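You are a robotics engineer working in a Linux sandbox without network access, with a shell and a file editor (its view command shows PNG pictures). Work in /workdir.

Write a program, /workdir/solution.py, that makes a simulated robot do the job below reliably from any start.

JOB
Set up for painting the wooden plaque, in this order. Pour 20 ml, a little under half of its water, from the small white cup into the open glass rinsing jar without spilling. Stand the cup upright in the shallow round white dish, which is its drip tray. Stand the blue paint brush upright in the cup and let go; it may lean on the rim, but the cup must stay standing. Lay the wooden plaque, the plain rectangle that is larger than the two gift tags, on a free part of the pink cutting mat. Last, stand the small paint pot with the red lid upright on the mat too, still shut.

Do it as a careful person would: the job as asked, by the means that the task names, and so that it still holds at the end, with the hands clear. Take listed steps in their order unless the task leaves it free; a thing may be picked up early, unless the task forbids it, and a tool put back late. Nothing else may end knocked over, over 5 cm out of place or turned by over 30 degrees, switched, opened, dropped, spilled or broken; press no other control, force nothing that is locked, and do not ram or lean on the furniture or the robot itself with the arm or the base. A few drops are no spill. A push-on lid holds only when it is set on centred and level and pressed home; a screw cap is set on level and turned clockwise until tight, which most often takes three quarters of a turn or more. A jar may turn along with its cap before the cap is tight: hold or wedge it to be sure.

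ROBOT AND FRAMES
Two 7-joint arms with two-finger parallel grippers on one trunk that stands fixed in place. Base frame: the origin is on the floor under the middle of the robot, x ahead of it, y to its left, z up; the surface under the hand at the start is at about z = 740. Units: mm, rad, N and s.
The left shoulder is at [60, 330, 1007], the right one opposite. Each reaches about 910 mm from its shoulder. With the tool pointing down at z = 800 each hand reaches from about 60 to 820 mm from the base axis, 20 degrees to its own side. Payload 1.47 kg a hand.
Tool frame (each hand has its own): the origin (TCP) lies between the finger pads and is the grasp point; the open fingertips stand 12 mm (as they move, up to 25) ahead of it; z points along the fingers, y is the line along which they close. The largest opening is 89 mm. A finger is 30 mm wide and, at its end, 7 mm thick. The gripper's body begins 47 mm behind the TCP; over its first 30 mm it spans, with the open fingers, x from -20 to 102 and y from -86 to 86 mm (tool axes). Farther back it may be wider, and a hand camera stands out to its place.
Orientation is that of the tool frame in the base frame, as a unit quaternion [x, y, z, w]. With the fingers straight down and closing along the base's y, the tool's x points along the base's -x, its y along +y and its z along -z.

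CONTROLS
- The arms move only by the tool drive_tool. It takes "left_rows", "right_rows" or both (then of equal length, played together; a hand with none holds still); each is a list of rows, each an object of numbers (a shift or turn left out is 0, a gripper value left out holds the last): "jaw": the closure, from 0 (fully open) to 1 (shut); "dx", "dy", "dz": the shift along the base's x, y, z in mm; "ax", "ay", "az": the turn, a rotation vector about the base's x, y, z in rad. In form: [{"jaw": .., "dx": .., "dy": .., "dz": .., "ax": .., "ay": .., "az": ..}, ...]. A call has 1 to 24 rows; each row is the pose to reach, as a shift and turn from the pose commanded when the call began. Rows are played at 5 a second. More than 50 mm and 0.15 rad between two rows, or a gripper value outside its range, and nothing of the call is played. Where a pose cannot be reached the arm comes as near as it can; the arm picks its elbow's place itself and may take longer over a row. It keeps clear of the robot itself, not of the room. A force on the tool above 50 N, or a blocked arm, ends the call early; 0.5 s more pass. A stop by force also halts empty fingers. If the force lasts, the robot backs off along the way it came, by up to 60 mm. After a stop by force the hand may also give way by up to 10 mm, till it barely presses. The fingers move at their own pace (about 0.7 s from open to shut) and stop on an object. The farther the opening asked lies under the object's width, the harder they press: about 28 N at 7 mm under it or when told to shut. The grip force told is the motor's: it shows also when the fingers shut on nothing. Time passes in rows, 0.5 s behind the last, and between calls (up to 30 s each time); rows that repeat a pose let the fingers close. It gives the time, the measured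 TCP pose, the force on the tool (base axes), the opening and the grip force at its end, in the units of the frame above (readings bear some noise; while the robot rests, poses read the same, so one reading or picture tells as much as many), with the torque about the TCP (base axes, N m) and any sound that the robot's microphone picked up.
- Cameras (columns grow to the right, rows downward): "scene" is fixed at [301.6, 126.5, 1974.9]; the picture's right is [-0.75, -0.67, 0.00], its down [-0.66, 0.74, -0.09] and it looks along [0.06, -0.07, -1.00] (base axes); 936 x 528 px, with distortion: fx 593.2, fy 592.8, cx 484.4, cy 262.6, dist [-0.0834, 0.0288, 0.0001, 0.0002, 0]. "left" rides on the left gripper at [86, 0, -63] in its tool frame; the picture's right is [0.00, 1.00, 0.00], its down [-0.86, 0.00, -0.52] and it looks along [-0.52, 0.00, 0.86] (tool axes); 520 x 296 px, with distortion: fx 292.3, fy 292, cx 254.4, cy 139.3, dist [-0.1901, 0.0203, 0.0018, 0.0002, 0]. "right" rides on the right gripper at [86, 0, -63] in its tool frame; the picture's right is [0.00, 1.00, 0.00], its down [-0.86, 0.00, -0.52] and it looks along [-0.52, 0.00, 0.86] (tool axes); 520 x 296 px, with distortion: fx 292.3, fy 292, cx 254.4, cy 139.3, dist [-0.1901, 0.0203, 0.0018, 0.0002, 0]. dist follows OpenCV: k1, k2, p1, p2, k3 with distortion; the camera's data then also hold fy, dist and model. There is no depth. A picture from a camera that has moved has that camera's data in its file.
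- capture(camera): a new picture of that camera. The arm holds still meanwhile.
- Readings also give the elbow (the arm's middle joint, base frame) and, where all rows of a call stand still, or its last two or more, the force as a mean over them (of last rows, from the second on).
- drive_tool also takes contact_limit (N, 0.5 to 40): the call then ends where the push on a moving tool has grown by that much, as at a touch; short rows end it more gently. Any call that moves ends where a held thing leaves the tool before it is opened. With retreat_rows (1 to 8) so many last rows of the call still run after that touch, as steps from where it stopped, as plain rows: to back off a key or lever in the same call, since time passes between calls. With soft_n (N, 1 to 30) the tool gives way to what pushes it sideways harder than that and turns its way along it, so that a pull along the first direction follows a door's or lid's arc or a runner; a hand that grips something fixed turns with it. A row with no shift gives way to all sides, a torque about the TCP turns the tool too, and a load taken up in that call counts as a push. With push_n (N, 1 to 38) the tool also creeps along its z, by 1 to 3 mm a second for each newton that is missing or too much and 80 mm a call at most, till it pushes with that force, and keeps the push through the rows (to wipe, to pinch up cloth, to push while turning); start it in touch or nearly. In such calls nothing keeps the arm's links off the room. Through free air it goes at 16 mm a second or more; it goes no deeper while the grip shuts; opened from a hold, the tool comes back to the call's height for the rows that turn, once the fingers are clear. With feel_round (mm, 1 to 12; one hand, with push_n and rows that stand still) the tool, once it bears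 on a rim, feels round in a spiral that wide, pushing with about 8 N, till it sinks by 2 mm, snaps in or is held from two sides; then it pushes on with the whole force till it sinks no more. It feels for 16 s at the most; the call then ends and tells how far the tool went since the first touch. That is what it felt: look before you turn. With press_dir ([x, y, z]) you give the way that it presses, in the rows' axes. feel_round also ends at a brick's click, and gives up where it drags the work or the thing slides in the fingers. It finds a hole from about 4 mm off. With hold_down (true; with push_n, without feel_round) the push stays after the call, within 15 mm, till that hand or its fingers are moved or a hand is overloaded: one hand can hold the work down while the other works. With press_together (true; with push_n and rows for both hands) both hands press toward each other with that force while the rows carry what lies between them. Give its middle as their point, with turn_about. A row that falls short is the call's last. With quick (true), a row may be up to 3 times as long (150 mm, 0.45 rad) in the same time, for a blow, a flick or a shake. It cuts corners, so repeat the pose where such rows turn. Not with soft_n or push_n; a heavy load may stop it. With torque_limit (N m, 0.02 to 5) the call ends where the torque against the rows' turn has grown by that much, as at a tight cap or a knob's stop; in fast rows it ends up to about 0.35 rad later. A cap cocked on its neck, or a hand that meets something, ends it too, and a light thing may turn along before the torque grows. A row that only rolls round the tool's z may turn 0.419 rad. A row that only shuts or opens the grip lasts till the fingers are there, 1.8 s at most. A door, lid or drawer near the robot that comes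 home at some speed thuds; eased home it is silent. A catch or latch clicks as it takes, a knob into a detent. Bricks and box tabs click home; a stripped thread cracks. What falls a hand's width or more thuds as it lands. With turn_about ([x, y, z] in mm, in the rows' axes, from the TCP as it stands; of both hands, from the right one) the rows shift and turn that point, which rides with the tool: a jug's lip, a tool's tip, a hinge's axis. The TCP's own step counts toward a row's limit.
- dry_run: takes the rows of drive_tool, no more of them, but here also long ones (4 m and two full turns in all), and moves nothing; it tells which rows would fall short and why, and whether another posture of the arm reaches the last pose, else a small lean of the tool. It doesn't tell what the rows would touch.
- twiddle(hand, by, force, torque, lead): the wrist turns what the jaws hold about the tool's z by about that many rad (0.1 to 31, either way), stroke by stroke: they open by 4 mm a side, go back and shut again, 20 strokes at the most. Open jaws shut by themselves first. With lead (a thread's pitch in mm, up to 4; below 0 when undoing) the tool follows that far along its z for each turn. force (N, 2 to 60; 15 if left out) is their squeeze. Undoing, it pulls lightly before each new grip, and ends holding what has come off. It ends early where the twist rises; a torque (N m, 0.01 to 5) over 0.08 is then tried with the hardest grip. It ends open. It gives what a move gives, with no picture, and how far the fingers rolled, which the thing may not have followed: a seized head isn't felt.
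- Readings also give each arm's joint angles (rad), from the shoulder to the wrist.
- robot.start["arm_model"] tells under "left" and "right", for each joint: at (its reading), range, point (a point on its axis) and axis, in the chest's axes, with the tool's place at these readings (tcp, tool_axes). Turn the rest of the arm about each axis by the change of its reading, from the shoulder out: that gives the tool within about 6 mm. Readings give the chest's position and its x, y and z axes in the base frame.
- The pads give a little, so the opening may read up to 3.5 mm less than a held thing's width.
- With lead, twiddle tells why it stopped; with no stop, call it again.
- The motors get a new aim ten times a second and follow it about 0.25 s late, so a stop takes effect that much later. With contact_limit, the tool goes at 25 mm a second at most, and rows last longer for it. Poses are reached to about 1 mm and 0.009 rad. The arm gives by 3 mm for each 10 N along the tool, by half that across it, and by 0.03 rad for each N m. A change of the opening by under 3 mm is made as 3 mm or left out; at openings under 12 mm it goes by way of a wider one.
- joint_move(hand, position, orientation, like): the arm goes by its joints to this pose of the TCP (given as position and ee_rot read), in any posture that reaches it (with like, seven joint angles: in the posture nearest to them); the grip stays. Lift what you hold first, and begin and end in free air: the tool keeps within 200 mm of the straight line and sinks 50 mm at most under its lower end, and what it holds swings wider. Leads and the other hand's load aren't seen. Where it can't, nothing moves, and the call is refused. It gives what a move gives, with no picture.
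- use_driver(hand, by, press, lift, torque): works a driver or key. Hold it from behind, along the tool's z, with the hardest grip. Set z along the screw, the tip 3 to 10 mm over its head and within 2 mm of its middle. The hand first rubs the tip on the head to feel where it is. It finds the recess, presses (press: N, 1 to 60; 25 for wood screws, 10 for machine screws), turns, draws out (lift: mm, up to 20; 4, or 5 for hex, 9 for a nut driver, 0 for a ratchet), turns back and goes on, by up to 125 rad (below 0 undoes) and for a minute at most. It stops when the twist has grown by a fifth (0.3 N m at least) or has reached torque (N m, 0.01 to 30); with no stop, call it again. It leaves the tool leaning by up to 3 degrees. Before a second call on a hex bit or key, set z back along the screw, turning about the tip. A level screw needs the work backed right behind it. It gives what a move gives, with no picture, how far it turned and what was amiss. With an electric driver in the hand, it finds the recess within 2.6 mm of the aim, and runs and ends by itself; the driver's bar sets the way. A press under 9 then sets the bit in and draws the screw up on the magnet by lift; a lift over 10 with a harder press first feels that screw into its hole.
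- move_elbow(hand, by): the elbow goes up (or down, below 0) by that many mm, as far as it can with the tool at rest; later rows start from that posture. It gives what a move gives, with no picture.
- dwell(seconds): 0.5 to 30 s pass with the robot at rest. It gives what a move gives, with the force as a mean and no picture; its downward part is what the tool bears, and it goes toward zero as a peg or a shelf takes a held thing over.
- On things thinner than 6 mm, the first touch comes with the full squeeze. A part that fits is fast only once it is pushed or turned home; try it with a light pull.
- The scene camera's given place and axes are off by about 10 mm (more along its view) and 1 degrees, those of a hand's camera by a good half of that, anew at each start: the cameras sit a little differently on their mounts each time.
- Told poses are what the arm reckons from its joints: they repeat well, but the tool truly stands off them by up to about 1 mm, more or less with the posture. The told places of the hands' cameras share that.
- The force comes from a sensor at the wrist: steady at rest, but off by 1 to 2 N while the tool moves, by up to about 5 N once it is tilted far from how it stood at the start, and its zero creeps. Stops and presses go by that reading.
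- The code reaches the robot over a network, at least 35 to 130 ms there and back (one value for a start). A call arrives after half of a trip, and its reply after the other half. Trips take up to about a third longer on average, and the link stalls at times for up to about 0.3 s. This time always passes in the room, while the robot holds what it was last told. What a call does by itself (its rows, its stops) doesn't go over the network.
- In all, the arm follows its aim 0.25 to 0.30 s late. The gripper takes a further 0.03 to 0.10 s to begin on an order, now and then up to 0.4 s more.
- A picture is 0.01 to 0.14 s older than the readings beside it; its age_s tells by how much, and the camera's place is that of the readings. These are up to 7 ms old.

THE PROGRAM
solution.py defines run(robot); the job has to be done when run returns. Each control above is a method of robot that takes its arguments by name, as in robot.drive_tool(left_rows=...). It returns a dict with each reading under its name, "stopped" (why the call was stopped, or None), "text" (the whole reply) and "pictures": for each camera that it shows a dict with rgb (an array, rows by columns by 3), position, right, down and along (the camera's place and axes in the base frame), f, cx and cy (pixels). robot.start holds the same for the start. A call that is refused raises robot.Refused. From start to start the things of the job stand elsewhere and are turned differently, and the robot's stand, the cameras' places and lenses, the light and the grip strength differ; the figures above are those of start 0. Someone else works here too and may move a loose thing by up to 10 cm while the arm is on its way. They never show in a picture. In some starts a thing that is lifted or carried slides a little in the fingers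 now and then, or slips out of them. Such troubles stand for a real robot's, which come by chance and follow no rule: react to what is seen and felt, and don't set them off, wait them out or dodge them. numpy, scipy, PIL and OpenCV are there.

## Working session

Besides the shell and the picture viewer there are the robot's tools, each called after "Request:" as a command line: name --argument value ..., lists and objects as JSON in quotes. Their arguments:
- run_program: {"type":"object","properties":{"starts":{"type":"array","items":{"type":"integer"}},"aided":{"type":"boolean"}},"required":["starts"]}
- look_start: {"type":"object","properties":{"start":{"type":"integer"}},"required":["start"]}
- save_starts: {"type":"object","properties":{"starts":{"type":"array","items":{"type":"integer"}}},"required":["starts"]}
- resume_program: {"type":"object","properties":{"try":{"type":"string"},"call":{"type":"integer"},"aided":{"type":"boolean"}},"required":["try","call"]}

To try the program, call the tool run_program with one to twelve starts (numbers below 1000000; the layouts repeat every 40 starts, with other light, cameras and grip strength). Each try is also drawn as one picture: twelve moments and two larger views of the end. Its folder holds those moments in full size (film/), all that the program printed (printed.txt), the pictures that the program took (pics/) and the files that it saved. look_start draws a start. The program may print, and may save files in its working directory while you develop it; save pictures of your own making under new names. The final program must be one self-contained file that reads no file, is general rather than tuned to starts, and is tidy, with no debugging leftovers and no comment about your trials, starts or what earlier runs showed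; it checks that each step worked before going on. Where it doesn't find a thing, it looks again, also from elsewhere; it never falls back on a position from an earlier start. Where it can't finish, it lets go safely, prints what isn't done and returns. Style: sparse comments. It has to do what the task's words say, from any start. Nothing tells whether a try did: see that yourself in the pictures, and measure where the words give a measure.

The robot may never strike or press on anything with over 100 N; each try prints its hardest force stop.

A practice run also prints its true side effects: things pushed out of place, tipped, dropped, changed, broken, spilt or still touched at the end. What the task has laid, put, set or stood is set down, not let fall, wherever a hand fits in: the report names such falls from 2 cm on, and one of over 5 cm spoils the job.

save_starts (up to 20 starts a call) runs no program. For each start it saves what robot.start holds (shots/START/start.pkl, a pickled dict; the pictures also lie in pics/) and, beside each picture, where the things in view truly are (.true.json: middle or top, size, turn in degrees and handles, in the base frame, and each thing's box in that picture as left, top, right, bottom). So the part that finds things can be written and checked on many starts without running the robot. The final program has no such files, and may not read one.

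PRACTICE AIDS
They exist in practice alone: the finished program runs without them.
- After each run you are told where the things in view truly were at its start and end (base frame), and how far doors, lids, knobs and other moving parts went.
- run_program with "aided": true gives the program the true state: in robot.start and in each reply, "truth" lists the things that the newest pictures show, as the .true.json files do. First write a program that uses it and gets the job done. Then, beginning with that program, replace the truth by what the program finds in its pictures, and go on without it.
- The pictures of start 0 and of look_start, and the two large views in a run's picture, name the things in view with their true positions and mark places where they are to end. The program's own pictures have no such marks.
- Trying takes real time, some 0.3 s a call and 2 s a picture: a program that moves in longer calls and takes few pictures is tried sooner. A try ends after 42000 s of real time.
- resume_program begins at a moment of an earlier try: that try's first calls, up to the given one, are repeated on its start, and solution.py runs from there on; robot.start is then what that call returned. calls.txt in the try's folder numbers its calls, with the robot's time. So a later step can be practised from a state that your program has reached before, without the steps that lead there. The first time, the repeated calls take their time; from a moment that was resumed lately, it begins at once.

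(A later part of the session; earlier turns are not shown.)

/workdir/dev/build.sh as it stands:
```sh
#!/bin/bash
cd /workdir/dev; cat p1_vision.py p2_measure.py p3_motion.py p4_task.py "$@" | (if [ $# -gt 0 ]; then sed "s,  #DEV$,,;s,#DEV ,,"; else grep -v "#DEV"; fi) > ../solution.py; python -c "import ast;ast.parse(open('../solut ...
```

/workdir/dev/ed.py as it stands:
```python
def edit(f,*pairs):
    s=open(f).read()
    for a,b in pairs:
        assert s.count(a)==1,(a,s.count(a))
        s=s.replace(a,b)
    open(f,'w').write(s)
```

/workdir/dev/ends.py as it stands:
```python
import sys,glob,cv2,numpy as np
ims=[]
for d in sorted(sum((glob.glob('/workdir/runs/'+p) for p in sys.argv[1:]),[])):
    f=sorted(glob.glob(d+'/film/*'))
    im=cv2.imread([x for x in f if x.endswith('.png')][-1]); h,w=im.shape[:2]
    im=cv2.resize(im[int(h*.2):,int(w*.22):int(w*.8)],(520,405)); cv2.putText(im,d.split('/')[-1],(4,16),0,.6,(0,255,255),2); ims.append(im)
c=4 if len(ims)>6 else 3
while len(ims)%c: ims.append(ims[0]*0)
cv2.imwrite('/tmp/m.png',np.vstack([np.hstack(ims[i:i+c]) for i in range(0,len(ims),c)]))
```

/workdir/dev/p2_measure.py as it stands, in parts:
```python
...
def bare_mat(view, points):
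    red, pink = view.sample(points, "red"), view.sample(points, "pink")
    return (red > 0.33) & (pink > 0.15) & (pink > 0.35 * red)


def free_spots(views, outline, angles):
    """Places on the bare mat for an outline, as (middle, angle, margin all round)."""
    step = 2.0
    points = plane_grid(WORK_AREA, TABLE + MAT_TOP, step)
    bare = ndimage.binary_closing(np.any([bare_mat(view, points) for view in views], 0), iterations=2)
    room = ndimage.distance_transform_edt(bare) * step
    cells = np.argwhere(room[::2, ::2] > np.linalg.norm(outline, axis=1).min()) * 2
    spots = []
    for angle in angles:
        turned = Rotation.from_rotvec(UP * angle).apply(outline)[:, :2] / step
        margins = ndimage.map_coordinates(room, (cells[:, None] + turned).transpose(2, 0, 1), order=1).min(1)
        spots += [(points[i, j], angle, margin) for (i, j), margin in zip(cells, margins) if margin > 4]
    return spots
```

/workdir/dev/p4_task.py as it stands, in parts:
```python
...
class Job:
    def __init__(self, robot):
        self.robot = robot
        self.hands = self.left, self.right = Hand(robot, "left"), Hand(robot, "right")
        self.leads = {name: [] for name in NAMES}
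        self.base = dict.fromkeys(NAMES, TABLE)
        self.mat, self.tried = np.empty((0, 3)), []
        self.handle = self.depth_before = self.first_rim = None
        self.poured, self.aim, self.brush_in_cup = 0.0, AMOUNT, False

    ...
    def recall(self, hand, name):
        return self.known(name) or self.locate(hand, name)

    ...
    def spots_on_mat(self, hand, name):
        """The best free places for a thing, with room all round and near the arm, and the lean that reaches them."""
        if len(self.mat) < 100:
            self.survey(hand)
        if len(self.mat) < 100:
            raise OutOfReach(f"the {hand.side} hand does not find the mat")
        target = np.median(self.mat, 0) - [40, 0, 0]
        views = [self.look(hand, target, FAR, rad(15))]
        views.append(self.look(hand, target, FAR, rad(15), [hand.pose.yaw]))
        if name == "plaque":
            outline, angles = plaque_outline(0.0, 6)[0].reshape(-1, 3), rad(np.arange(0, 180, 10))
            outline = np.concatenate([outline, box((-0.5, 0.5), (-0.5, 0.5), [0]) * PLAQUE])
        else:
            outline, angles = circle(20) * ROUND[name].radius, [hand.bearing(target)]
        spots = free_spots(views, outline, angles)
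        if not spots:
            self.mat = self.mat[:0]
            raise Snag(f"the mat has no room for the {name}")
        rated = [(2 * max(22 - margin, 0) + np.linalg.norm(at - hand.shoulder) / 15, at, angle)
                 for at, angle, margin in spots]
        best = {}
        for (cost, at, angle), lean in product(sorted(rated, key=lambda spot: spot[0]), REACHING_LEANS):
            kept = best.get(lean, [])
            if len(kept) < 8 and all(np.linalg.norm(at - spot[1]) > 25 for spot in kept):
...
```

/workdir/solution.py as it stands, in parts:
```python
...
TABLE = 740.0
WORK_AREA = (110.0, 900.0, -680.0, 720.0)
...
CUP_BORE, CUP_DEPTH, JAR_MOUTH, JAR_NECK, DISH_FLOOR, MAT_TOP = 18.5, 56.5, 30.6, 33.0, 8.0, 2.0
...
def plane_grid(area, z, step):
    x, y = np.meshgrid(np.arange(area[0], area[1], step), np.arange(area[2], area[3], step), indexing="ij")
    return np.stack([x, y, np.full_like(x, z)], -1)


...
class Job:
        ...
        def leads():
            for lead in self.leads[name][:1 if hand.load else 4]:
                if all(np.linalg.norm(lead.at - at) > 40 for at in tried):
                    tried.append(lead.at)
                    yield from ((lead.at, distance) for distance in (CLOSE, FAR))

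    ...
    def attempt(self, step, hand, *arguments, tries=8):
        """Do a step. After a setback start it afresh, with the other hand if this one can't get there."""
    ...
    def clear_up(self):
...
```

Request:
run_program --starts '[1020,1021,1022,1023,1024,1025,1026,1027,1028,1029]'

```text
start 1020: the program ran to its end; ended at 400 s after 303 calls; force stops 0; side effects: none; picture: runs/043_start1020/film.png
truly, at the start (base frame, mm): cup of clean water middle [410.0, -111.0, 770.0], turned -7.0 degrees; rinsing jar middle [272.0, -65.0, 782.0], turned -131.0 degrees; bead dish middle [378.0, -347.0, 752.0], turned -98.0 degrees; paint brush middle [235.0, 182.0, 745.0], turned -93.0 degrees; water cup top [410.0, -111.0, 744.0], turned -7.0 degrees; wooden plaque middle [359.0, 270.0, 743.0], turned 116.0 degrees; pink cutting mat top [650.0, 350.0, 742.0], turned -90.0 degrees; paint pot middle [410.0, 50.0, 760.0], turned -90.0 degrees; paint pot lid middle [410.0, 50.0, 776.0], turned -90.0 degrees; paper strip middle [550.0, 86.0, 740.0], its own corners [[452.0, 122.0, 740.0], [645.0, 40.0, 740.0], [649.0, 49.0, 740.0], [456.0, 131.0, 740.0]], 100% lying open; wooden gift tag middle [515.0, -150.0, 741.0], turned -96.0 degrees; paper folding stick middle [535.0, -25.0, 743.0], turned -4.0 degrees; glue stick cap middle [655.0, -15.0, 816.0], turned -90.0 degrees; wooden gift tag middle [510.0, -245.0, 741.0], turned -85.0 degrees; glue stick middle [655.0, -15.0, 778.0], turned -90.0 degrees; perforated card middle [643.0, 346.0, 744.0], its own corners [[572.0, 449.0, 742.0], [564.0, 250.0, 742.0], [714.0, 244.0, 742.0], [722.0, 443.0, 742.0]], 100% lying open
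truly, at the end (base frame, mm): cup of clean water middle [378.0, -348.0, 778.0], turned 13.0 degrees; rinsing jar middle [272.0, -65.0, 782.0], turned -131.0 degrees; bead dish middle [378.0, -347.0, 752.0], turned -98.0 degrees; paint brush middle [390.0, -371.0, 835.0], turned 117.0 degrees; water cup top [378.0, -348.0, 752.0], turned 13.0 degrees; wooden plaque middle [695.0, 188.0, 745.0], turned -180.0 degrees; pink cutting mat top [650.0, 350.0, 742.0], turned -90.0 degrees
truly, parts that move: corner rounder button slides from 0 (shut) to 8 (open) mm: -0 at the start, -0 to -0 on the way, -0 at the end
Setback: the brush slipped out of the fingers
Setback: the fingers missed the brush
Setback: the plaque slipped out of the fingers
Done; about 21.8 ml poured.

start 1021: the program ran to its end; ended at 283 s after 218 calls; force stops 0; side effects: none; picture: runs/043_start1021/film.png
truly, at the start (base frame, mm): cup of clean water middle [315.0, -34.0, 770.0], turned -135.0 degrees; rinsing jar middle [401.0, -42.0, 782.0], turned 4.0 degrees; bead dish middle [394.0, -232.0, 752.0], turned 8.0 degrees; paint brush middle [278.0, 46.0, 745.0], turned 160.0 degrees; water cup top [315.0, -34.0, 744.0], turned -135.0 degrees; wooden plaque middle [262.0, 322.0, 743.0], turned 109.0 degrees; pink cutting mat top [650.0, 350.0, 742.0], turned -90.0 degrees; paint pot middle [410.0, 50.0, 760.0], turned -90.0 degrees; paint pot lid middle [410.0, 50.0, 776.0], turned -90.0 degrees; paper strip middle [550.0, 86.0, 740.0], its own corners [[452.0, 122.0, 740.0], [645.0, 40.0, 740.0], [649.0, 49.0, 740.0], [456.0, 131.0, 740.0]], 100% lying open; wooden gift tag middle [515.0, -150.0, 741.0], turned -96.0 degrees; perforated card middle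 [643.0, 346.0, 744.0], its own corners [[572.0, 449.0, 742.0], [564.0, 249.0, 742.0], [714.0, 243.0, 742.0], [722.0, 443.0, 742.0]], 100% lying open; cutting mat middle [650.0, 350.0, 741.0], turned -90.0 degrees
truly, at the end (base frame, mm): cup of clean water middle [394.0, -233.0, 778.0], turned -61.0 degrees; rinsing jar middle [401.0, -42.0, 782.0], turned 4.0 degrees; bead dish middle [394.0, -232.0, 752.0], turned 8.0 degrees; paint brush middle [416.0, -246.0, 836.0], turned 152.0 degrees; water cup top [394.0, -233.0, 752.0], turned -61.0 degrees; wooden plaque middle [567.0, 189.0, 745.0], turned -180.0 degrees; pink cutting mat top [650.0, 350.0, 742.0], turned -90.0 degrees
truly, parts that move: corner rounder button slides from 0 (shut) to 8 (open) mm: -0 at the start, -0 to -0 on the way, -0 at the end
Done; about 19.6 ml poured.

start 1022: the program ran to its end; ended at 440 s after 336 calls; force stops 0; side effects: none; picture: runs/043_start1022/film.png
truly, at the start (base frame, mm): cup of clean water middle [210.0, -472.0, 770.0], turned -91.0 degrees; rinsing jar middle [259.0, 26.0, 782.0], turned -1.0 degrees; bead dish middle [424.0, -343.0, 752.0], turned 92.0 degrees; paint brush middle [278.0, -80.0, 745.0], turned 170.0 degrees; water cup top [210.0, -472.0, 744.0], turned -91.0 degrees; wooden plaque middle [343.0, 373.0, 743.0], turned 64.0 degrees; pink cutting mat top [650.0, 250.0, 742.0], turned -90.0 degrees; paint pot middle [410.0, -50.0, 760.0], turned -90.0 degrees; glue stick cap middle [655.0, -115.0, 816.0], turned -90.0 degrees; paint pot lid middle [410.0, -50.0, 776.0], turned -90.0 degrees; paper strip middle [550.0, -14.0, 740.0], its own corners [[452.0, 22.0, 740.0], [645.0, -60.0, 740.0], [649.0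, -51.0, 740.0], [456.0, 31.0, 740.0]], 100% lying open; glue stick middle [655.0, -115.0, 778.0], turned -90.0 degrees; paper folding stick middle [535.0, -125.0, 743.0], turned -4.0 degrees; perforated card middle [643.0, 246.0, 744.0], its own corners [[572.0, 349.0, 742.0], [564.0, 149.0, 742.0], [714.0, 143.0, 742.0], [722.0, 343.0, 742.0]], 100% lying open; cutting mat middle [650.0, 250.0, 741.0], turned -90.0 degrees
truly, at the end (base frame, mm): cup of clean water middle [424.0, -345.0, 778.0], turned -47.0 degrees; rinsing jar middle [259.0, 26.0, 782.0], turned -1.0 degrees; bead dish middle [424.0, -343.0, 752.0], turned 92.0 degrees; paint brush middle [442.0, -364.0, 835.0], turned 132.0 degrees; water cup top [424.0, -345.0, 752.0], turned -47.0 degrees; wooden plaque middle [642.0, 80.0, 745.0], turned 180.0 degrees; pink cutting mat top [650.0, 250.0, 742.0], turned -90.0 degrees; perforated card middle [545.0, 685.0, 742.0], its own corners [[467.0, 782.0, 740.0], [474.0, 582.0, 740.0], [624.0, 588.0, 740.0], [617.0, 787.0, 740.0]], 100% lying open; wooden gift tag middle [510.0, -345.0, 741.0], turned -85.0 degrees
truly, parts that move: corner rounder button slides from 0 (shut) to 8 (open) mm: -0 at the start, -0 to -0 on the way, -0 at the end; red ink pad lid turns from 0 (shut) to 120 (open) degrees: -0 at the start, -0 to -0 on the way, -0 at the end; stapler arm turns from 0 (shut) to 10 (open) degrees: -0 at the start, -0 to -0 on the way, -0 at the end
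Setback: the fingers missed the plaque
Setback: the plaque slipped out of the fingers
Setback: the plaque slipped out of the fingers
Setback: the plaque slipped out of the fingers
Done; about 19.8 ml poured.

start 1023: the program ran to its end; ended at 278 s after 216 calls; force stops 0; side effects: none; picture: runs/043_start1023/film.png
truly, at the start (base frame, mm): cup of clean water middle [292.0, -340.0, 770.0], turned 150.0 degrees; rinsing jar middle [320.0, -42.0, 782.0], turned -90.0 degrees; bead dish middle [327.0, -190.0, 752.0], turned 36.0 degrees; paint brush middle [321.0, 70.0, 745.0], turned -158.0 degrees; water cup top [292.0, -340.0, 744.0], turned 150.0 degrees; wooden plaque middle [335.0, 361.0, 743.0], turned 17.0 degrees; pink cutting mat top [700.0, 350.0, 742.0], turned -90.0 degrees; paint pot middle [460.0, 50.0, 760.0], turned -90.0 degrees; paint pot lid middle [460.0, 50.0, 776.0], turned -90.0 degrees; wooden gift tag middle [565.0, -150.0, 741.0], turned -96.0 degrees; wooden gift tag middle [560.0, -245.0, 741.0], turned -85.0 degrees
truly, at the end (base frame, mm): cup of clean water middle [326.0, -191.0, 778.0], turned 165.0 degrees; rinsing jar middle [320.0, -42.0, 782.0], turned -90.0 degrees; bead dish middle [327.0, -190.0, 752.0], turned 36.0 degrees; paint brush middle [349.0, -203.0, 836.0], turned 149.0 degrees; water cup top [326.0, -191.0, 752.0], turned 165.0 degrees; wooden plaque middle [619.0, 188.0, 745.0], turned 0.0 degrees; pink cutting mat top [700.0, 350.0, 742.0], turned -90.0 degrees; paint pot middle [582.0, 393.0, 762.0], turned -101.0 degrees; paint pot lid middle [582.0, 393.0, 778.0], turned -101.0 degrees
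truly, parts that move: punch drawer slides from 0 (shut) to 92 (open) mm: 0 at the start, 0 to 0 on the way, 0 at the end; circle punch ram slides from 0 (shut) to 4 (open) mm: -0 at the start, -0 to -0 on the way, -0 at the end
Done; about 19.8 ml poured.

start 1024: the program ran to its end; ended at 383 s after 305 calls; force stops 0; side effects: none; picture: runs/043_start1024/film.png
truly, at the start (base frame, mm): cup of clean water middle [289.0, -304.0, 770.0], turned -38.0 degrees; rinsing jar middle [324.0, -35.0, 782.0], turned 126.0 degrees; bead dish middle [405.0, -340.0, 752.0], turned 122.0 degrees; paint brush middle [394.0, 151.0, 745.0], turned 19.0 degrees; water cup top [289.0, -304.0, 744.0], turned -38.0 degrees; wooden plaque middle [377.0, 406.0, 743.0], turned 89.0 degrees; pink cutting mat top [700.0, 350.0, 742.0], turned -90.0 degrees; paint pot middle [460.0, 50.0, 760.0], turned -90.0 degrees; paint pot lid middle [460.0, 50.0, 776.0], turned -90.0 degrees; wooden gift tag middle [565.0, -150.0, 741.0], turned -96.0 degrees; wooden gift tag middle [560.0, -245.0, 741.0], turned -85.0 degrees; paper folding stick middle [585.0, -25.0, 743.0], turned -4.0 degrees; paper strip middle [600.0, 86.0, 740.0], its own corners [[502.0, 122.0, 740.0], [695.0, 40.0, 740.0], [699.0, 49.0, 740.0], [506.0, 131.0, 740.0]], 100% lying open; glue stick cap middle [705.0, -15.0, 816.0], turned -90.0 degrees
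truly, at the end (base frame, mm): cup of clean water middle [405.0, -341.0, 778.0], turned -67.0 degrees; rinsing jar middle [324.0, -35.0, 782.0], turned 126.0 degrees; bead dish middle [405.0, -340.0, 752.0], turned 122.0 degrees; paint brush middle [383.0, -354.0, 835.0], turned 32.0 degrees; water cup top [405.0, -341.0, 752.0], turned -67.0 degrees; wooden plaque middle [700.0, 188.0, 745.0], turned 180.0 degrees; pink cutting mat top [700.0, 350.0, 742.0], turned -90.0 degrees; paint pot middle [597.0, 204.0, 762.0], turned -71.0 degrees
truly, parts that move: corner rounder button slides from 0 (shut) to 8 (open) mm: -0 at the start, -0 to -0 on the way, -0 at the end
Setback: the brush shifted in the fingers
Setback: the plaque slipped out of the fingers
Setback: the plaque slipped out of the fingers
Done; about 20.3 ml poured.

start 1025: the program ran to its end; ended at 369 s after 283 calls; force stops 0; side effects: wooden plaque was let fall 3 cm into its place; picture: runs/043_start1025/film.png
truly, at the start (base frame, mm): cup of clean water middle [403.0, -409.0, 770.0], turned 106.0 degrees; rinsing jar middle [420.0, -51.0, 782.0], turned -46.0 degrees; bead dish middle [507.0, -199.0, 752.0], turned -24.0 degrees; paint brush middle [478.0, 182.0, 745.0], turned 69.0 degrees; water cup top [403.0, -409.0, 744.0], turned 106.0 degrees; wooden plaque middle [412.0, 356.0, 743.0], turned 79.0 degrees; pink cutting mat top [850.0, 300.0, 742.0], turned -90.0 degrees; paint pot middle [610.0, 0.0, 760.0], turned -90.0 degrees; paint pot lid middle [610.0, 0.0, 776.0], turned -90.0 degrees; wooden gift tag middle [715.0, -200.0, 741.0], turned -96.0 degrees; wooden gift tag middle [710.0, -295.0, 741.0], turned -85.0 degrees
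truly, at the end (base frame, mm): cup of clean water middle [507.0, -198.0, 778.0], turned 90.0 degrees; rinsing jar middle [420.0, -51.0, 782.0], turned -46.0 degrees; bead dish middle [507.0, -199.0, 752.0], turned -24.0 degrees; paint brush middle [507.0, -224.0, 835.0], turned 90.0 degrees; water cup top [507.0, -198.0, 752.0], turned 90.0 degrees; wooden plaque middle [759.0, 163.0, 745.0], turned 176.0 degrees; pink cutting mat top [850.0, 300.0, 742.0], turned -90.0 degrees; paint pot middle [610.0, 0.0, 760.0], turned -90.0 degrees
Setback: the brush slipped out of the fingers
Setback: the plaque slipped out of the fingers
Setback: the plaque slipped out of the fingers
Setback: the left hand does not reach a free part of the mat
Setback: the right hand does not reach a free part of the mat
Setback: the left hand does not reach a free part of the mat
Setback: the right hand does not reach a free part of the mat
Setback: the left hand does not reach a free part of the mat
Setback: the right hand does not reach a free part of the mat
Not done: laying the plaque on the mat, standing the pot on the mat, checking that it all holds

start 1026: the program ran to its end; ended at 302 s after 218 calls; force stops 0; side effects: none; picture: runs/043_start1026/film.png
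truly, at the start (base frame, mm): cup of clean water middle [280.0, -31.0, 770.0], turned 137.0 degrees; rinsing jar middle [455.0, -88.0, 782.0], turned -83.0 degrees; bead dish middle [376.0, -400.0, 752.0], turned 74.0 degrees; paint brush middle [275.0, 168.0, 745.0], turned 110.0 degrees; water cup top [280.0, -31.0, 744.0], turned 137.0 degrees; wooden plaque middle [385.0, 242.0, 743.0], turned -130.0 degrees; pink cutting mat top [700.0, 300.0, 742.0], turned -90.0 degrees; paint pot middle [460.0, 0.0, 760.0], turned -90.0 degrees; paint pot lid middle [460.0, 0.0, 776.0], turned -90.0 degrees; paper folding stick middle [585.0, -75.0, 743.0], turned -4.0 degrees; wooden gift tag middle [565.0, -200.0, 741.0], turned -96.0 degrees; paper strip middle [600.0, 36.0, 740.0], its own corners [[502.0, 72.0, 740.0], [695.0, -10.0, 740.0], [699.0, -1.0, 740.0], [506.0, 81.0, 740.0]], 100% lying open; glue stick cap middle [705.0, -65.0, 816.0], turned -90.0 degrees; wooden gift tag middle [560.0, -295.0, 741.0], turned -85.0 degrees; perforated card middle [693.0, 296.0, 744.0], its own corners [[622.0, 399.0, 742.0], [614.0, 199.0, 742.0], [764.0, 193.0, 742.0], [772.0, 393.0, 742.0]], 100% lying open
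truly, at the end (base frame, mm): cup of clean water middle [376.0, -401.0, 778.0], turned 137.0 degrees; rinsing jar middle [455.0, -88.0, 782.0], turned -83.0 degrees; bead dish middle [376.0, -400.0, 752.0], turned 74.0 degrees; paint brush middle [384.0, -426.0, 836.0], turned 106.0 degrees; wooden plaque middle [618.0, 140.0, 745.0], turned 0.0 degrees; pink cutting mat top [700.0, 300.0, 742.0], turned -90.0 degrees; paint pot middle [586.0, 416.0, 762.0], turned -91.0 degrees; paint pot lid middle [586.0, 416.0, 778.0], turned -91.0 degrees
truly, parts that move: punch drawer slides from 0 (shut) to 92 (open) mm: 0 at the start, 0 to 0 on the way, 0 at the end; corner rounder button slides from 0 (shut) to 8 (open) mm: -0 at the start, -0 to -0 on the way, -0 at the end; circle punch ram slides from 0 (shut) to 4 (open) mm: -0 at the start, -0 to -0 on the way, -0 at the end
Done; about 20.2 ml poured.

start 1027: the program ran to its end; ended at 285 s after 217 calls; force stops 0; side effects: none; picture: runs/043_start1027/film.png
truly, at the start (base frame, mm): cup of clean water middle [264.0, -248.0, 770.0], turned -139.0 degrees; rinsing jar middle [293.0, -46.0, 782.0], turned 49.0 degrees; bead dish middle [431.0, -139.0, 752.0], turned -62.0 degrees; paint brush middle [318.0, 152.0, 745.0], turned -130.0 degrees; water cup top [264.0, -248.0, 744.0], turned -139.0 degrees; wooden plaque middle [349.0, 418.0, 743.0], turned -42.0 degrees; pink cutting mat top [700.0, 350.0, 742.0], turned -90.0 degrees; paint pot middle [460.0, 50.0, 760.0], turned -90.0 degrees; paint pot lid middle [460.0, 50.0, 776.0], turned -90.0 degrees; paper strip middle [600.0, 86.0, 740.0], its own corners [[502.0, 122.0, 740.0], [695.0, 40.0, 740.0], [699.0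, 49.0, 740.0], [506.0, 131.0, 740.0]], 100% lying open
truly, at the end (base frame, mm): cup of clean water middle [431.0, -140.0, 778.0], turned -169.0 degrees; rinsing jar middle [293.0, -46.0, 782.0], turned 49.0 degrees; bead dish middle [431.0, -139.0, 752.0], turned -62.0 degrees; paint brush middle [439.0, -165.0, 836.0], turned 105.0 degrees; water cup top [431.0, -140.0, 752.0], turned -169.0 degrees; wooden plaque middle [619.0, 192.0, 745.0], turned 0.0 degrees; pink cutting mat top [700.0, 350.0, 742.0], turned -90.0 degrees; paint pot middle [582.0, 424.0, 762.0], turned -102.0 degrees; paint pot lid middle [582.0, 424.0, 778.0], turned -102.0 degrees
truly, parts that move: punch drawer slides from 0 (shut) to 92 (open) mm: 0 at the start, 0 to 0 on the way, 0 at the end
Done; about 20.9 ml poured.

start 1028: the program ran to its end; ended at 307 s after 250 calls; force stops 0; side effects: none; picture: runs/043_start1028/film.png
truly, at the start (base frame, mm): cup of clean water middle [319.0, -416.0, 770.0], turned 120.0 degrees; rinsing jar middle [379.0, -94.0, 782.0], turned 179.0 degrees; bead dish middle [355.0, -287.0, 752.0], turned -24.0 degrees; paint brush middle [388.0, 172.0, 745.0], turned 70.0 degrees; water cup top [319.0, -416.0, 744.0], turned 120.0 degrees; wooden plaque middle [330.0, 377.0, 743.0], turned 125.0 degrees; pink cutting mat top [750.0, 300.0, 742.0], turned -90.0 degrees; paint pot middle [510.0, 0.0, 760.0], turned -90.0 degrees; paint pot lid middle [510.0, 0.0, 776.0], turned -90.0 degrees; paper strip middle [650.0, 36.0, 740.0], its own corners [[552.0, 72.0, 740.0], [745.0, -10.0, 740.0], [749.0, -1.0, 740.0], [556.0, 81.0, 740.0]], 100% lying open; paper folding stick middle [635.0, -75.0, 743.0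], turned -4.0 degrees; wooden gift tag middle [615.0, -200.0, 741.0], turned -96.0 degrees; glue stick cap middle [755.0, -65.0, 816.0], turned -90.0 degrees
truly, at the end (base frame, mm): cup of clean water middle [355.0, -287.0, 778.0], turned 122.0 degrees; rinsing jar middle [379.0, -94.0, 782.0], turned 179.0 degrees; bead dish middle [355.0, -287.0, 752.0], turned -24.0 degrees; paint brush middle [348.0, -312.0, 836.0], turned 76.0 degrees; water cup top [355.0, -287.0, 752.0], turned 122.0 degrees; wooden plaque middle [667.0, 140.0, 745.0], turned 180.0 degrees; pink cutting mat top [750.0, 300.0, 742.0], turned -90.0 degrees; paint pot middle [638.0, 419.0, 762.0], turned -105.0 degrees
truly, parts that move: corner rounder button slides from 0 (shut) to 8 (open) mm: -0 at the start, -0 to -0 on the way, -0 at the end; punch drawer slides from 0 (shut) to 92 (open) mm: 0 at the start, 0 to 0 on the way, 0 at the end; embosser upper die slides from 0 (shut) to 4 (open) mm: -0 at the start, -0 to -0 on the way, -0 at the end; circle punch ram slides from 0 (shut) to 4 (open) mm: -0 at the start, -0 to -0 on the way, -0 at the end
Setback: the cup shifted in the fingers
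Done; about 20.4 ml poured.

start 1029: the program ran to its end; ended at 303 s after 226 calls; force stops 0; side effects: none; picture: runs/043_start1029/film.png
truly, at the start (base frame, mm): cup of clean water middle [418.0, -69.0, 770.0], turned 112.0 degrees; rinsing jar middle [418.0, -161.0, 782.0], turned -72.0 degrees; bead dish middle [397.0, -375.0, 752.0], turned -54.0 degrees; paint brush middle [237.0, 115.0, 745.0], turned -78.0 degrees; water cup top [418.0, -69.0, 744.0], turned 112.0 degrees; wooden plaque middle [282.0, 279.0, 743.0], turned 152.0 degrees; pink cutting mat top [650.0, 300.0, 742.0], turned -90.0 degrees; paint pot middle [410.0, 0.0, 760.0], turned -90.0 degrees; paint pot lid middle [410.0, 0.0, 776.0], turned -90.0 degrees; wooden gift tag middle [515.0, -200.0, 741.0], turned -96.0 degrees; paper folding stick middle [535.0, -75.0, 743.0], turned -4.0 degrees; glue stick cap middle [655.0, -65.0, 816.0], turned -90.0 degrees; wooden gift tag middle [510.0, -295.0, 741.0], turned -85.0 degrees; glue stick middle [655.0, -65.0, 778.0], turned -90.0 degrees; paper strip middle [550.0, 36.0, 740.0], its own corners [[452.0, 72.0, 740.0], [645.0, -10.0, 740.0], [649.0, -1.0, 740.0], [456.0, 81.0, 740.0]], 100% lying open
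truly, at the end (base frame, mm): cup of clean water middle [397.0, -376.0, 778.0], turned 111.0 degrees; rinsing jar middle [418.0, -161.0, 782.0], turned -72.0 degrees; bead dish middle [397.0, -375.0, 752.0], turned -54.0 degrees; paint brush middle [389.0, -352.0, 836.0], turned -74.0 degrees; water cup top [397.0, -376.0, 752.0], turned 111.0 degrees; wooden plaque middle [571.0, 141.0, 745.0], turned 180.0 degrees; pink cutting mat top [650.0, 300.0, 742.0], turned -90.0 degrees; paint pot middle [674.0, 145.0, 762.0], turned -76.0 degrees; perforated card middle [545.0, 735.0, 742.0], its own corners [[467.0, 832.0, 740.0], [474.0, 632.0, 740.0], [624.0, 638.0, 740.0], [617.0, 837.0, 740.0]], 100% lying open
truly, parts that move: corner rounder button slides from 0 (shut) to 8 (open) mm: -0 at the start, -0 to -0 on the way, -0 at the end
Done; about 20.7 ml poured.
```

```bash
cd /workdir && python dev/ends.py '043*'; ls runs/043_start1025/pics | grep left.png | tr '\n' ' '; python - <<'E'
import cv2,glob,numpy as np
f=sorted(glob.glob('/workdir/runs/043_start1025/pics/*_left.png'))
ims=[]
for x in f[-8:-2]:
    im=cv2.imread(x); cv2.putText(im,x.split('/')[-1],(4,16),0,.6,(0,255,255),2); ims.append(im)
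cv2.imwrite('/tmp/z.png',np.vstack([np.hstack(ims[:3]),np.hstack(ims[3:])]))
E
```

```text
000_left.png 006_left.png 010_left.png 013_left.png 017_left.png 020_left.png 024_left.png 185_left.png 188_left.png 191_left.png 195_left.png 218_left.png 221_left.png 224_left.png 228_left.png 251_left.png 254_left.png 274_left.png 277_left.png 298_left.png 301_left.png 
```

View /tmp/z.png

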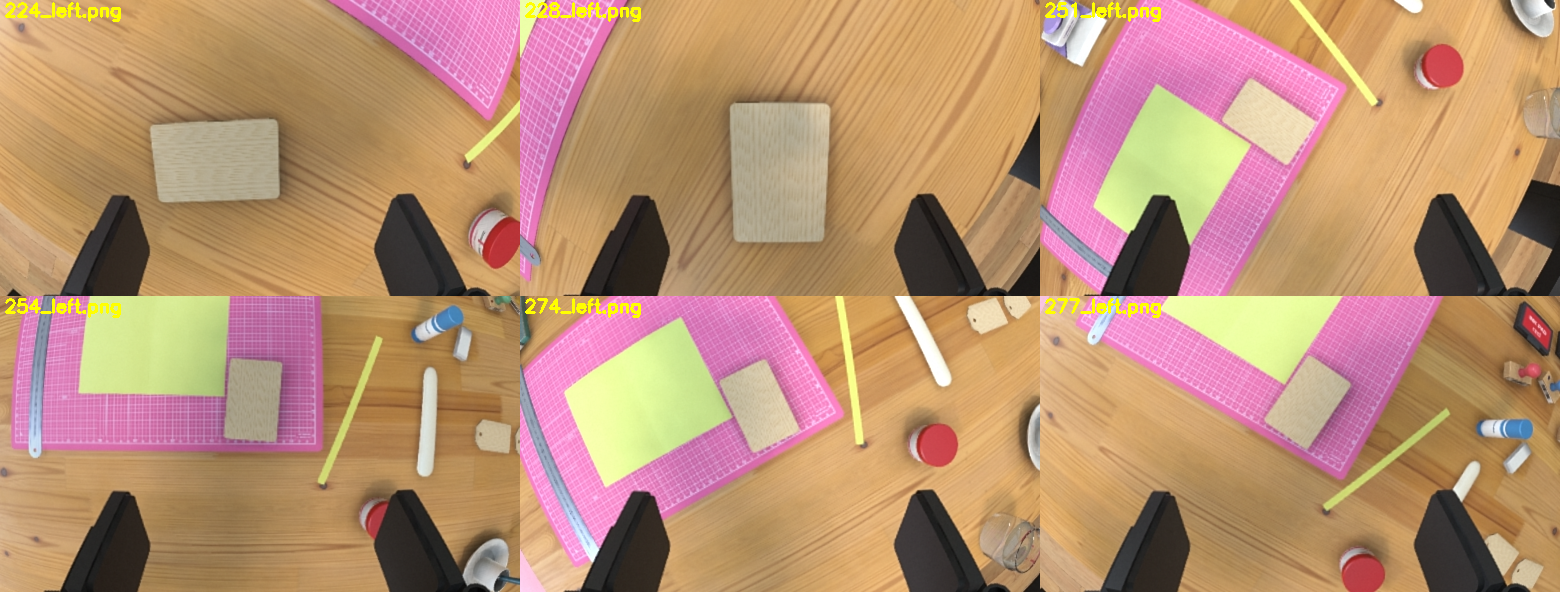

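View /tmp/m.png

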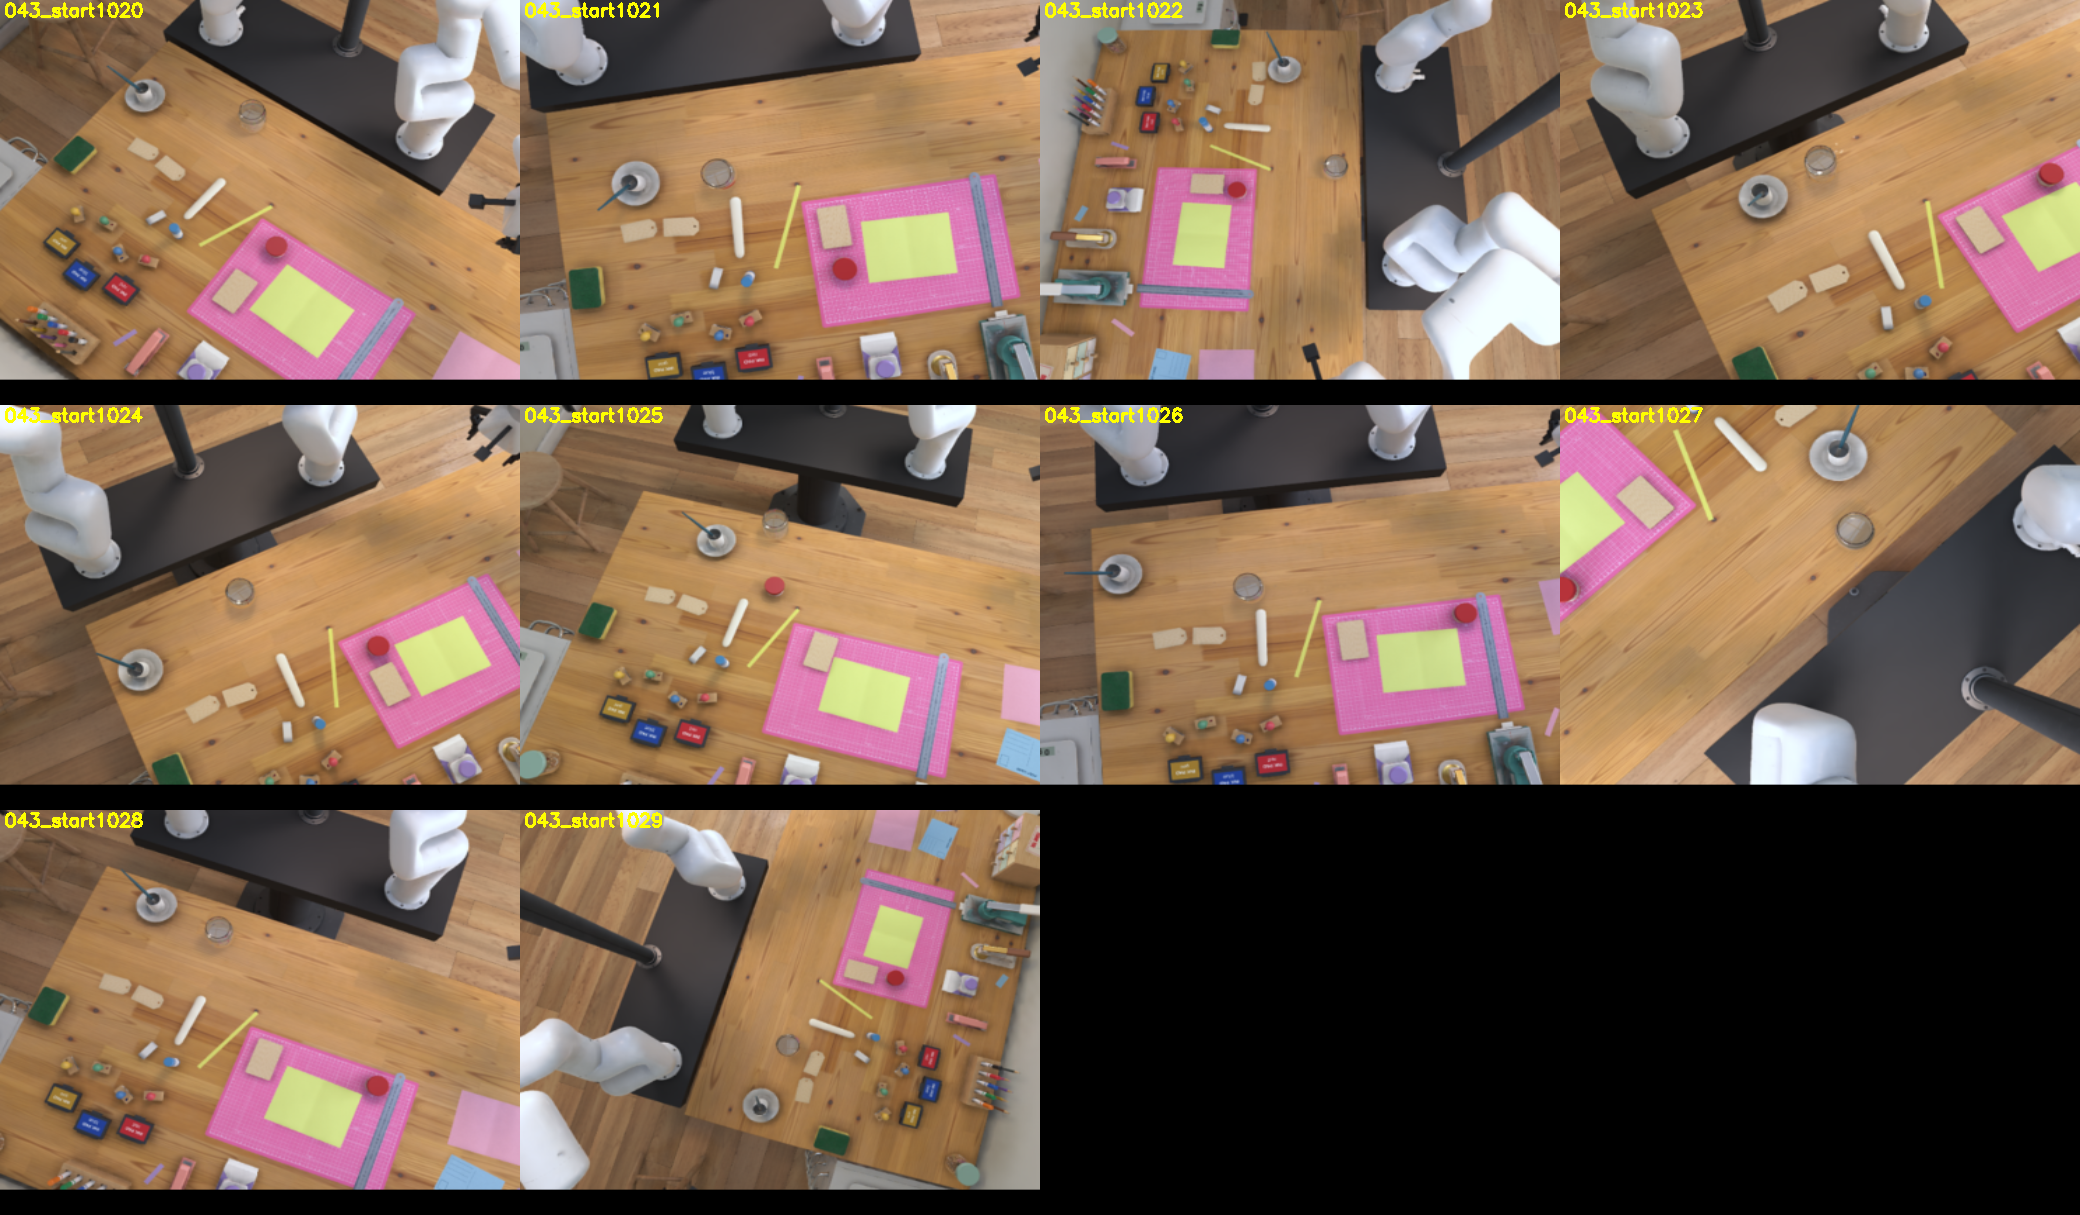

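```bash
cd /workdir/dev && mkdir -p v43 && cp p*.py v43/ && cp ../solution.py v43/solution.py && grep -n "free_spots" *.py && python - <<'E'
from ed import edit
edit('p2_measure.py',
('''def free_spots(views, outline, angles):
    """Places on the bare mat for an outline, as (middle, angle, margin all round)."""
    step = 2.0
    points = plane_grid(WORK_AREA, TABLE + MAT_TOP, step)
    bare = ndimage.binary_closing(np.any([bare_mat(view, points) for view in views], 0), iterations=2)
    room = ndimage.distance_transform_edt(bare) * step
''','''def free_spots(points, bare, outline, angles):
    """Places for an outline on the bare part of a grid, as (middle, angle, margin all round)."""
    step = np.linalg.norm(points[0, 1] - points[0, 0])
    room = ndimage.distance_transform_edt(ndimage.binary_closing(bare, iterations=2)) * step
'''))
edit('p4_task.py',
('''        self.mat, self.tried = np.empty((0, 3)), []
''','''        self.mat, self.once_bare, self.tried = np.empty((0, 3)), False, []
'''),
('''        target = np.median(self.mat, 0) - [40, 0, 0]
''','''        thing, target = self.recall(hand, name), np.median(self.mat, 0) - [40, 0, 0]
'''),
('''        spots = free_spots(views, outline, angles)
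''','''        points = plane_grid(WORK_AREA, TABLE + MAT_TOP, 2.0)
        bare = np.any([bare_mat(view, points) for view in views], 0)
        self.once_bare |= bare
        # The thing may itself lie on the mat, and what it covers comes free when it is lifted.
        covered = np.linalg.norm(points - thing.at, axis=-1) < np.linalg.norm(outline, axis=1).max() + 10
        spots = free_spots(points, bare | (covered & self.once_bare), outline, angles)
'''),
('''tries=8''','''tries=12'''))
E
./build.sh && diff v43/solution.py ../solution.py; awk 'length>120' ../solution.py
```

```text
p2_measure.py:65:def free_spots(views, outline, angles):
p4_old.py:410:        spots = free_spots(views, outline, angles)
p4_task.py:515:        spots = free_spots(views, outline, angles)
516,521c516,519
< def free_spots(views, outline, angles):
<     """Places on the bare mat for an outline, as (middle, angle, margin all round)."""
<     step = 2.0
<     points = plane_grid(WORK_AREA, TABLE + MAT_TOP, step)
<     bare = ndimage.binary_closing(np.any([bare_mat(view, points) for view in views], 0), iterations=2)
<     room = ndimage.distance_transform_edt(bare) * step
---
> def free_spots(points, bare, outline, angles):
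>     """Places for an outline on the bare part of a grid, as (middle, angle, margin all round)."""
>     step = np.linalg.norm(points[0, 1] - points[0, 0])
>     room = ndimage.distance_transform_edt(ndimage.binary_closing(bare, iterations=2)) * step
775c773
<         self.mat, self.tried = np.empty((0, 3)), []
---
>         self.mat, self.once_bare, self.tried = np.empty((0, 3)), False, []
1271c1269
<         target = np.median(self.mat, 0) - [40, 0, 0]
---
>         thing, target = self.recall(hand, name), np.median(self.mat, 0) - [40, 0, 0]
1279c1277,1282
<         spots = free_spots(views, outline, angles)
---
>         points = plane_grid(WORK_AREA, TABLE + MAT_TOP, 2.0)
>         bare = np.any([bare_mat(view, points) for view in views], 0)
>         self.once_bare |= bare
>         # The thing may itself lie on the mat, and what it covers comes free when it is lifted.
>         covered = np.linalg.norm(points - thing.at, axis=-1) < np.linalg.norm(outline, axis=1).max() + 10
>         spots = free_spots(points, bare | (covered & self.once_bare), outline, angles)
1340c1343
<     def attempt(self, step, hand, *arguments, tries=8):
---
>     def attempt(self, step, hand, *arguments, tries=12):
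```

```bash
cd /workdir/dev && cat > twice.py <<'E'


def run(robot):
    job = Job(robot)
    try:
        job.attempt(job.begin, job.left)
        job.attempt(job.begin, job.right)
        for name in ("plaque", "plaque", "pot", "pot"):
            job.attempt(job.put_on_mat, job.left, name)
            print(name, job.leads[name][0].at.round())
    finally:
        job.clear_up()
E
./build.sh twice.py && tail -5 ../solution.py
```

```text
        for name in ("plaque", "plaque", "pot", "pot"):
            job.attempt(job.put_on_mat, job.left, name)
            print(name, job.leads[name][0].at.round())
    finally:
        job.clear_up()
```

Request:
run_program --starts '[1025,145,185]' --aided true

```text
start 1025: the program ran to its end; ended at 246 s after 176 calls; force stops 0; side effects: none; picture: runs/044_start1025/film.png
truly, at the start (base frame, mm): cup of clean water middle [403.0, -409.0, 770.0], turned 106.0 degrees; rinsing jar middle [420.0, -51.0, 782.0], turned -46.0 degrees; bead dish middle [507.0, -199.0, 752.0], turned -24.0 degrees; paint brush middle [478.0, 182.0, 745.0], turned 69.0 degrees; water cup top [403.0, -409.0, 744.0], turned 106.0 degrees; wooden plaque middle [412.0, 356.0, 743.0], turned 79.0 degrees; pink cutting mat top [850.0, 300.0, 742.0], turned -90.0 degrees; paint pot middle [610.0, 0.0, 760.0], turned -90.0 degrees; paint pot lid middle [610.0, 0.0, 776.0], turned -90.0 degrees; wooden gift tag middle [715.0, -200.0, 741.0], turned -96.0 degrees; wooden gift tag middle [710.0, -295.0, 741.0], turned -85.0 degrees
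truly, at the end (base frame, mm): cup of clean water middle [403.0, -409.0, 770.0], turned 106.0 degrees; rinsing jar middle [420.0, -51.0, 782.0], turned -46.0 degrees; bead dish middle [507.0, -199.0, 752.0], turned -24.0 degrees; paint brush middle [478.0, 182.0, 745.0], turned 69.0 degrees; water cup top [403.0, -409.0, 744.0], turned 106.0 degrees; wooden plaque middle [770.0, 140.0, 745.0], turned 180.0 degrees; pink cutting mat top [850.0, 300.0, 742.0], turned -90.0 degrees; paint pot middle [734.0, 328.0, 762.0], turned -119.0 degrees
truly, parts that move: punch drawer slides from 0 (shut) to 92 (open) mm: 0 at the start, 0 to 0 on the way, 0 at the end; corner rounder button slides from 0 (shut) to 8 (open) mm: -0 at the start, -0 to -0 on the way, -0 at the end
plaque [771. 139. 748.]
plaque [770. 140. 748.]
pot [734. 383. 784.]
pot [734. 327. 784.]

start 145: the program ran to its end; ended at 259 s after 176 calls; force stops 0; side effects: none; picture: runs/044_start145/film.png
truly, at the start (base frame, mm): cup of clean water middle [403.0, -409.0, 770.0], turned 106.0 degrees; rinsing jar middle [420.0, -51.0, 782.0], turned -46.0 degrees; bead dish middle [507.0, -199.0, 752.0], turned -24.0 degrees; paint brush middle [478.0, 182.0, 745.0], turned 69.0 degrees; water cup top [403.0, -409.0, 744.0], turned 106.0 degrees; wooden plaque middle [412.0, 356.0, 743.0], turned 79.0 degrees; pink cutting mat top [850.0, 300.0, 742.0], turned -90.0 degrees; paint pot middle [610.0, 0.0, 760.0], turned -90.0 degrees; paint pot lid middle [610.0, 0.0, 776.0], turned -90.0 degrees
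truly, at the end (base frame, mm): cup of clean water middle [403.0, -409.0, 770.0], turned 106.0 degrees; rinsing jar middle [420.0, -51.0, 782.0], turned -46.0 degrees; bead dish middle [507.0, -199.0, 752.0], turned -24.0 degrees; paint brush middle [478.0, 182.0, 745.0], turned 69.0 degrees; water cup top [403.0, -409.0, 744.0], turned 106.0 degrees; wooden plaque middle [766.0, 140.0, 745.0], turned -180.0 degrees; pink cutting mat top [850.0, 300.0, 742.0], turned -90.0 degrees
truly, parts that move: punch drawer slides from 0 (shut) to 92 (open) mm: 0 at the start, 0 to 0 on the way, 0 at the end; corner rounder button slides from 0 (shut) to 8 (open) mm: -0 at the start, -0 to -0 on the way, -0 at the end
plaque [766. 139. 748.]
plaque [766. 140. 748.]
pot [729. 327. 784.]
pot [730. 267. 784.]

start 185: the program ran to its end; ended at 254 s after 178 calls; force stops 0; side effects: none; picture: runs/044_start185/film.png
truly, at the start (base frame, mm): cup of clean water middle [403.0, -409.0, 770.0], turned 106.0 degrees; rinsing jar middle [420.0, -51.0, 782.0], turned -46.0 degrees; bead dish middle [507.0, -199.0, 752.0], turned -24.0 degrees; paint brush middle [478.0, 182.0, 745.0], turned 69.0 degrees; water cup top [403.0, -409.0, 744.0], turned 106.0 degrees; wooden plaque middle [412.0, 356.0, 743.0], turned 79.0 degrees; pink cutting mat top [850.0, 300.0, 742.0], turned -90.0 degrees; paint pot middle [610.0, 0.0, 760.0], turned -90.0 degrees; paint pot lid middle [610.0, 0.0, 776.0], turned -90.0 degrees
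truly, at the end (base frame, mm): cup of clean water middle [403.0, -409.0, 770.0], turned 106.0 degrees; rinsing jar middle [420.0, -51.0, 782.0], turned -46.0 degrees; bead dish middle [507.0, -199.0, 752.0], turned -24.0 degrees; paint brush middle [478.0, 182.0, 745.0], turned 69.0 degrees; water cup top [403.0, -409.0, 744.0], turned 106.0 degrees; wooden plaque middle [767.0, 140.0, 745.0], turned -180.0 degrees; pink cutting mat top [850.0, 300.0, 742.0], turned -90.0 degrees
truly, parts that move: punch drawer slides from 0 (shut) to 92 (open) mm: 0 at the start, 0 to 0 on the way, 0 at the end; corner rounder button slides from 0 (shut) to 8 (open) mm: -0 at the start, -0 to -0 on the way, -0 at the end
plaque [767. 140. 748.]
plaque [767. 140. 748.]
pot [733. 404. 784.]
pot [728. 328. 784.]
```

```bash
cd /workdir/dev && ./build.sh && awk 'length>120' ../solution.py; grep -c "^def run" ../solution.py; grep -nE "truth|open\(|pickle|DEV|imwrite" ../solution.py; diff v43/solution.py ../solution.py | grep -c '^[<>]'; tail -18 ../solution.py; md5sum ../solution.py
```

```text
1
23

def run(robot):
    job = Job(robot)
    steps = [("looking over the table", job.begin, job.left),
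             ("pouring 20 ml and standing the cup in the dish", job.pour_and_stand, job.right),
             ("standing the brush in the cup", job.stand_brush, job.right),
             ("laying the plaque on the mat", job.put_on_mat, job.left, "plaque"),
             ("standing the pot on the mat", job.put_on_mat, job.left, "pot"),
             ("checking that it all holds", job.review, job.right)]
    try:
        while steps:
            job.attempt(*steps[0][1:])
            steps.pop(0)
        print(f"Done; about {job.poured:.1f} ml poured.")
    except (Snag, robot.Refused):
        print("Not done: " + ", ".join(what for what, *_ in steps))
    finally:
        job.clear_up()
8447cfda2b89d1a827ff49bd58949c3e  ../solution.py
```

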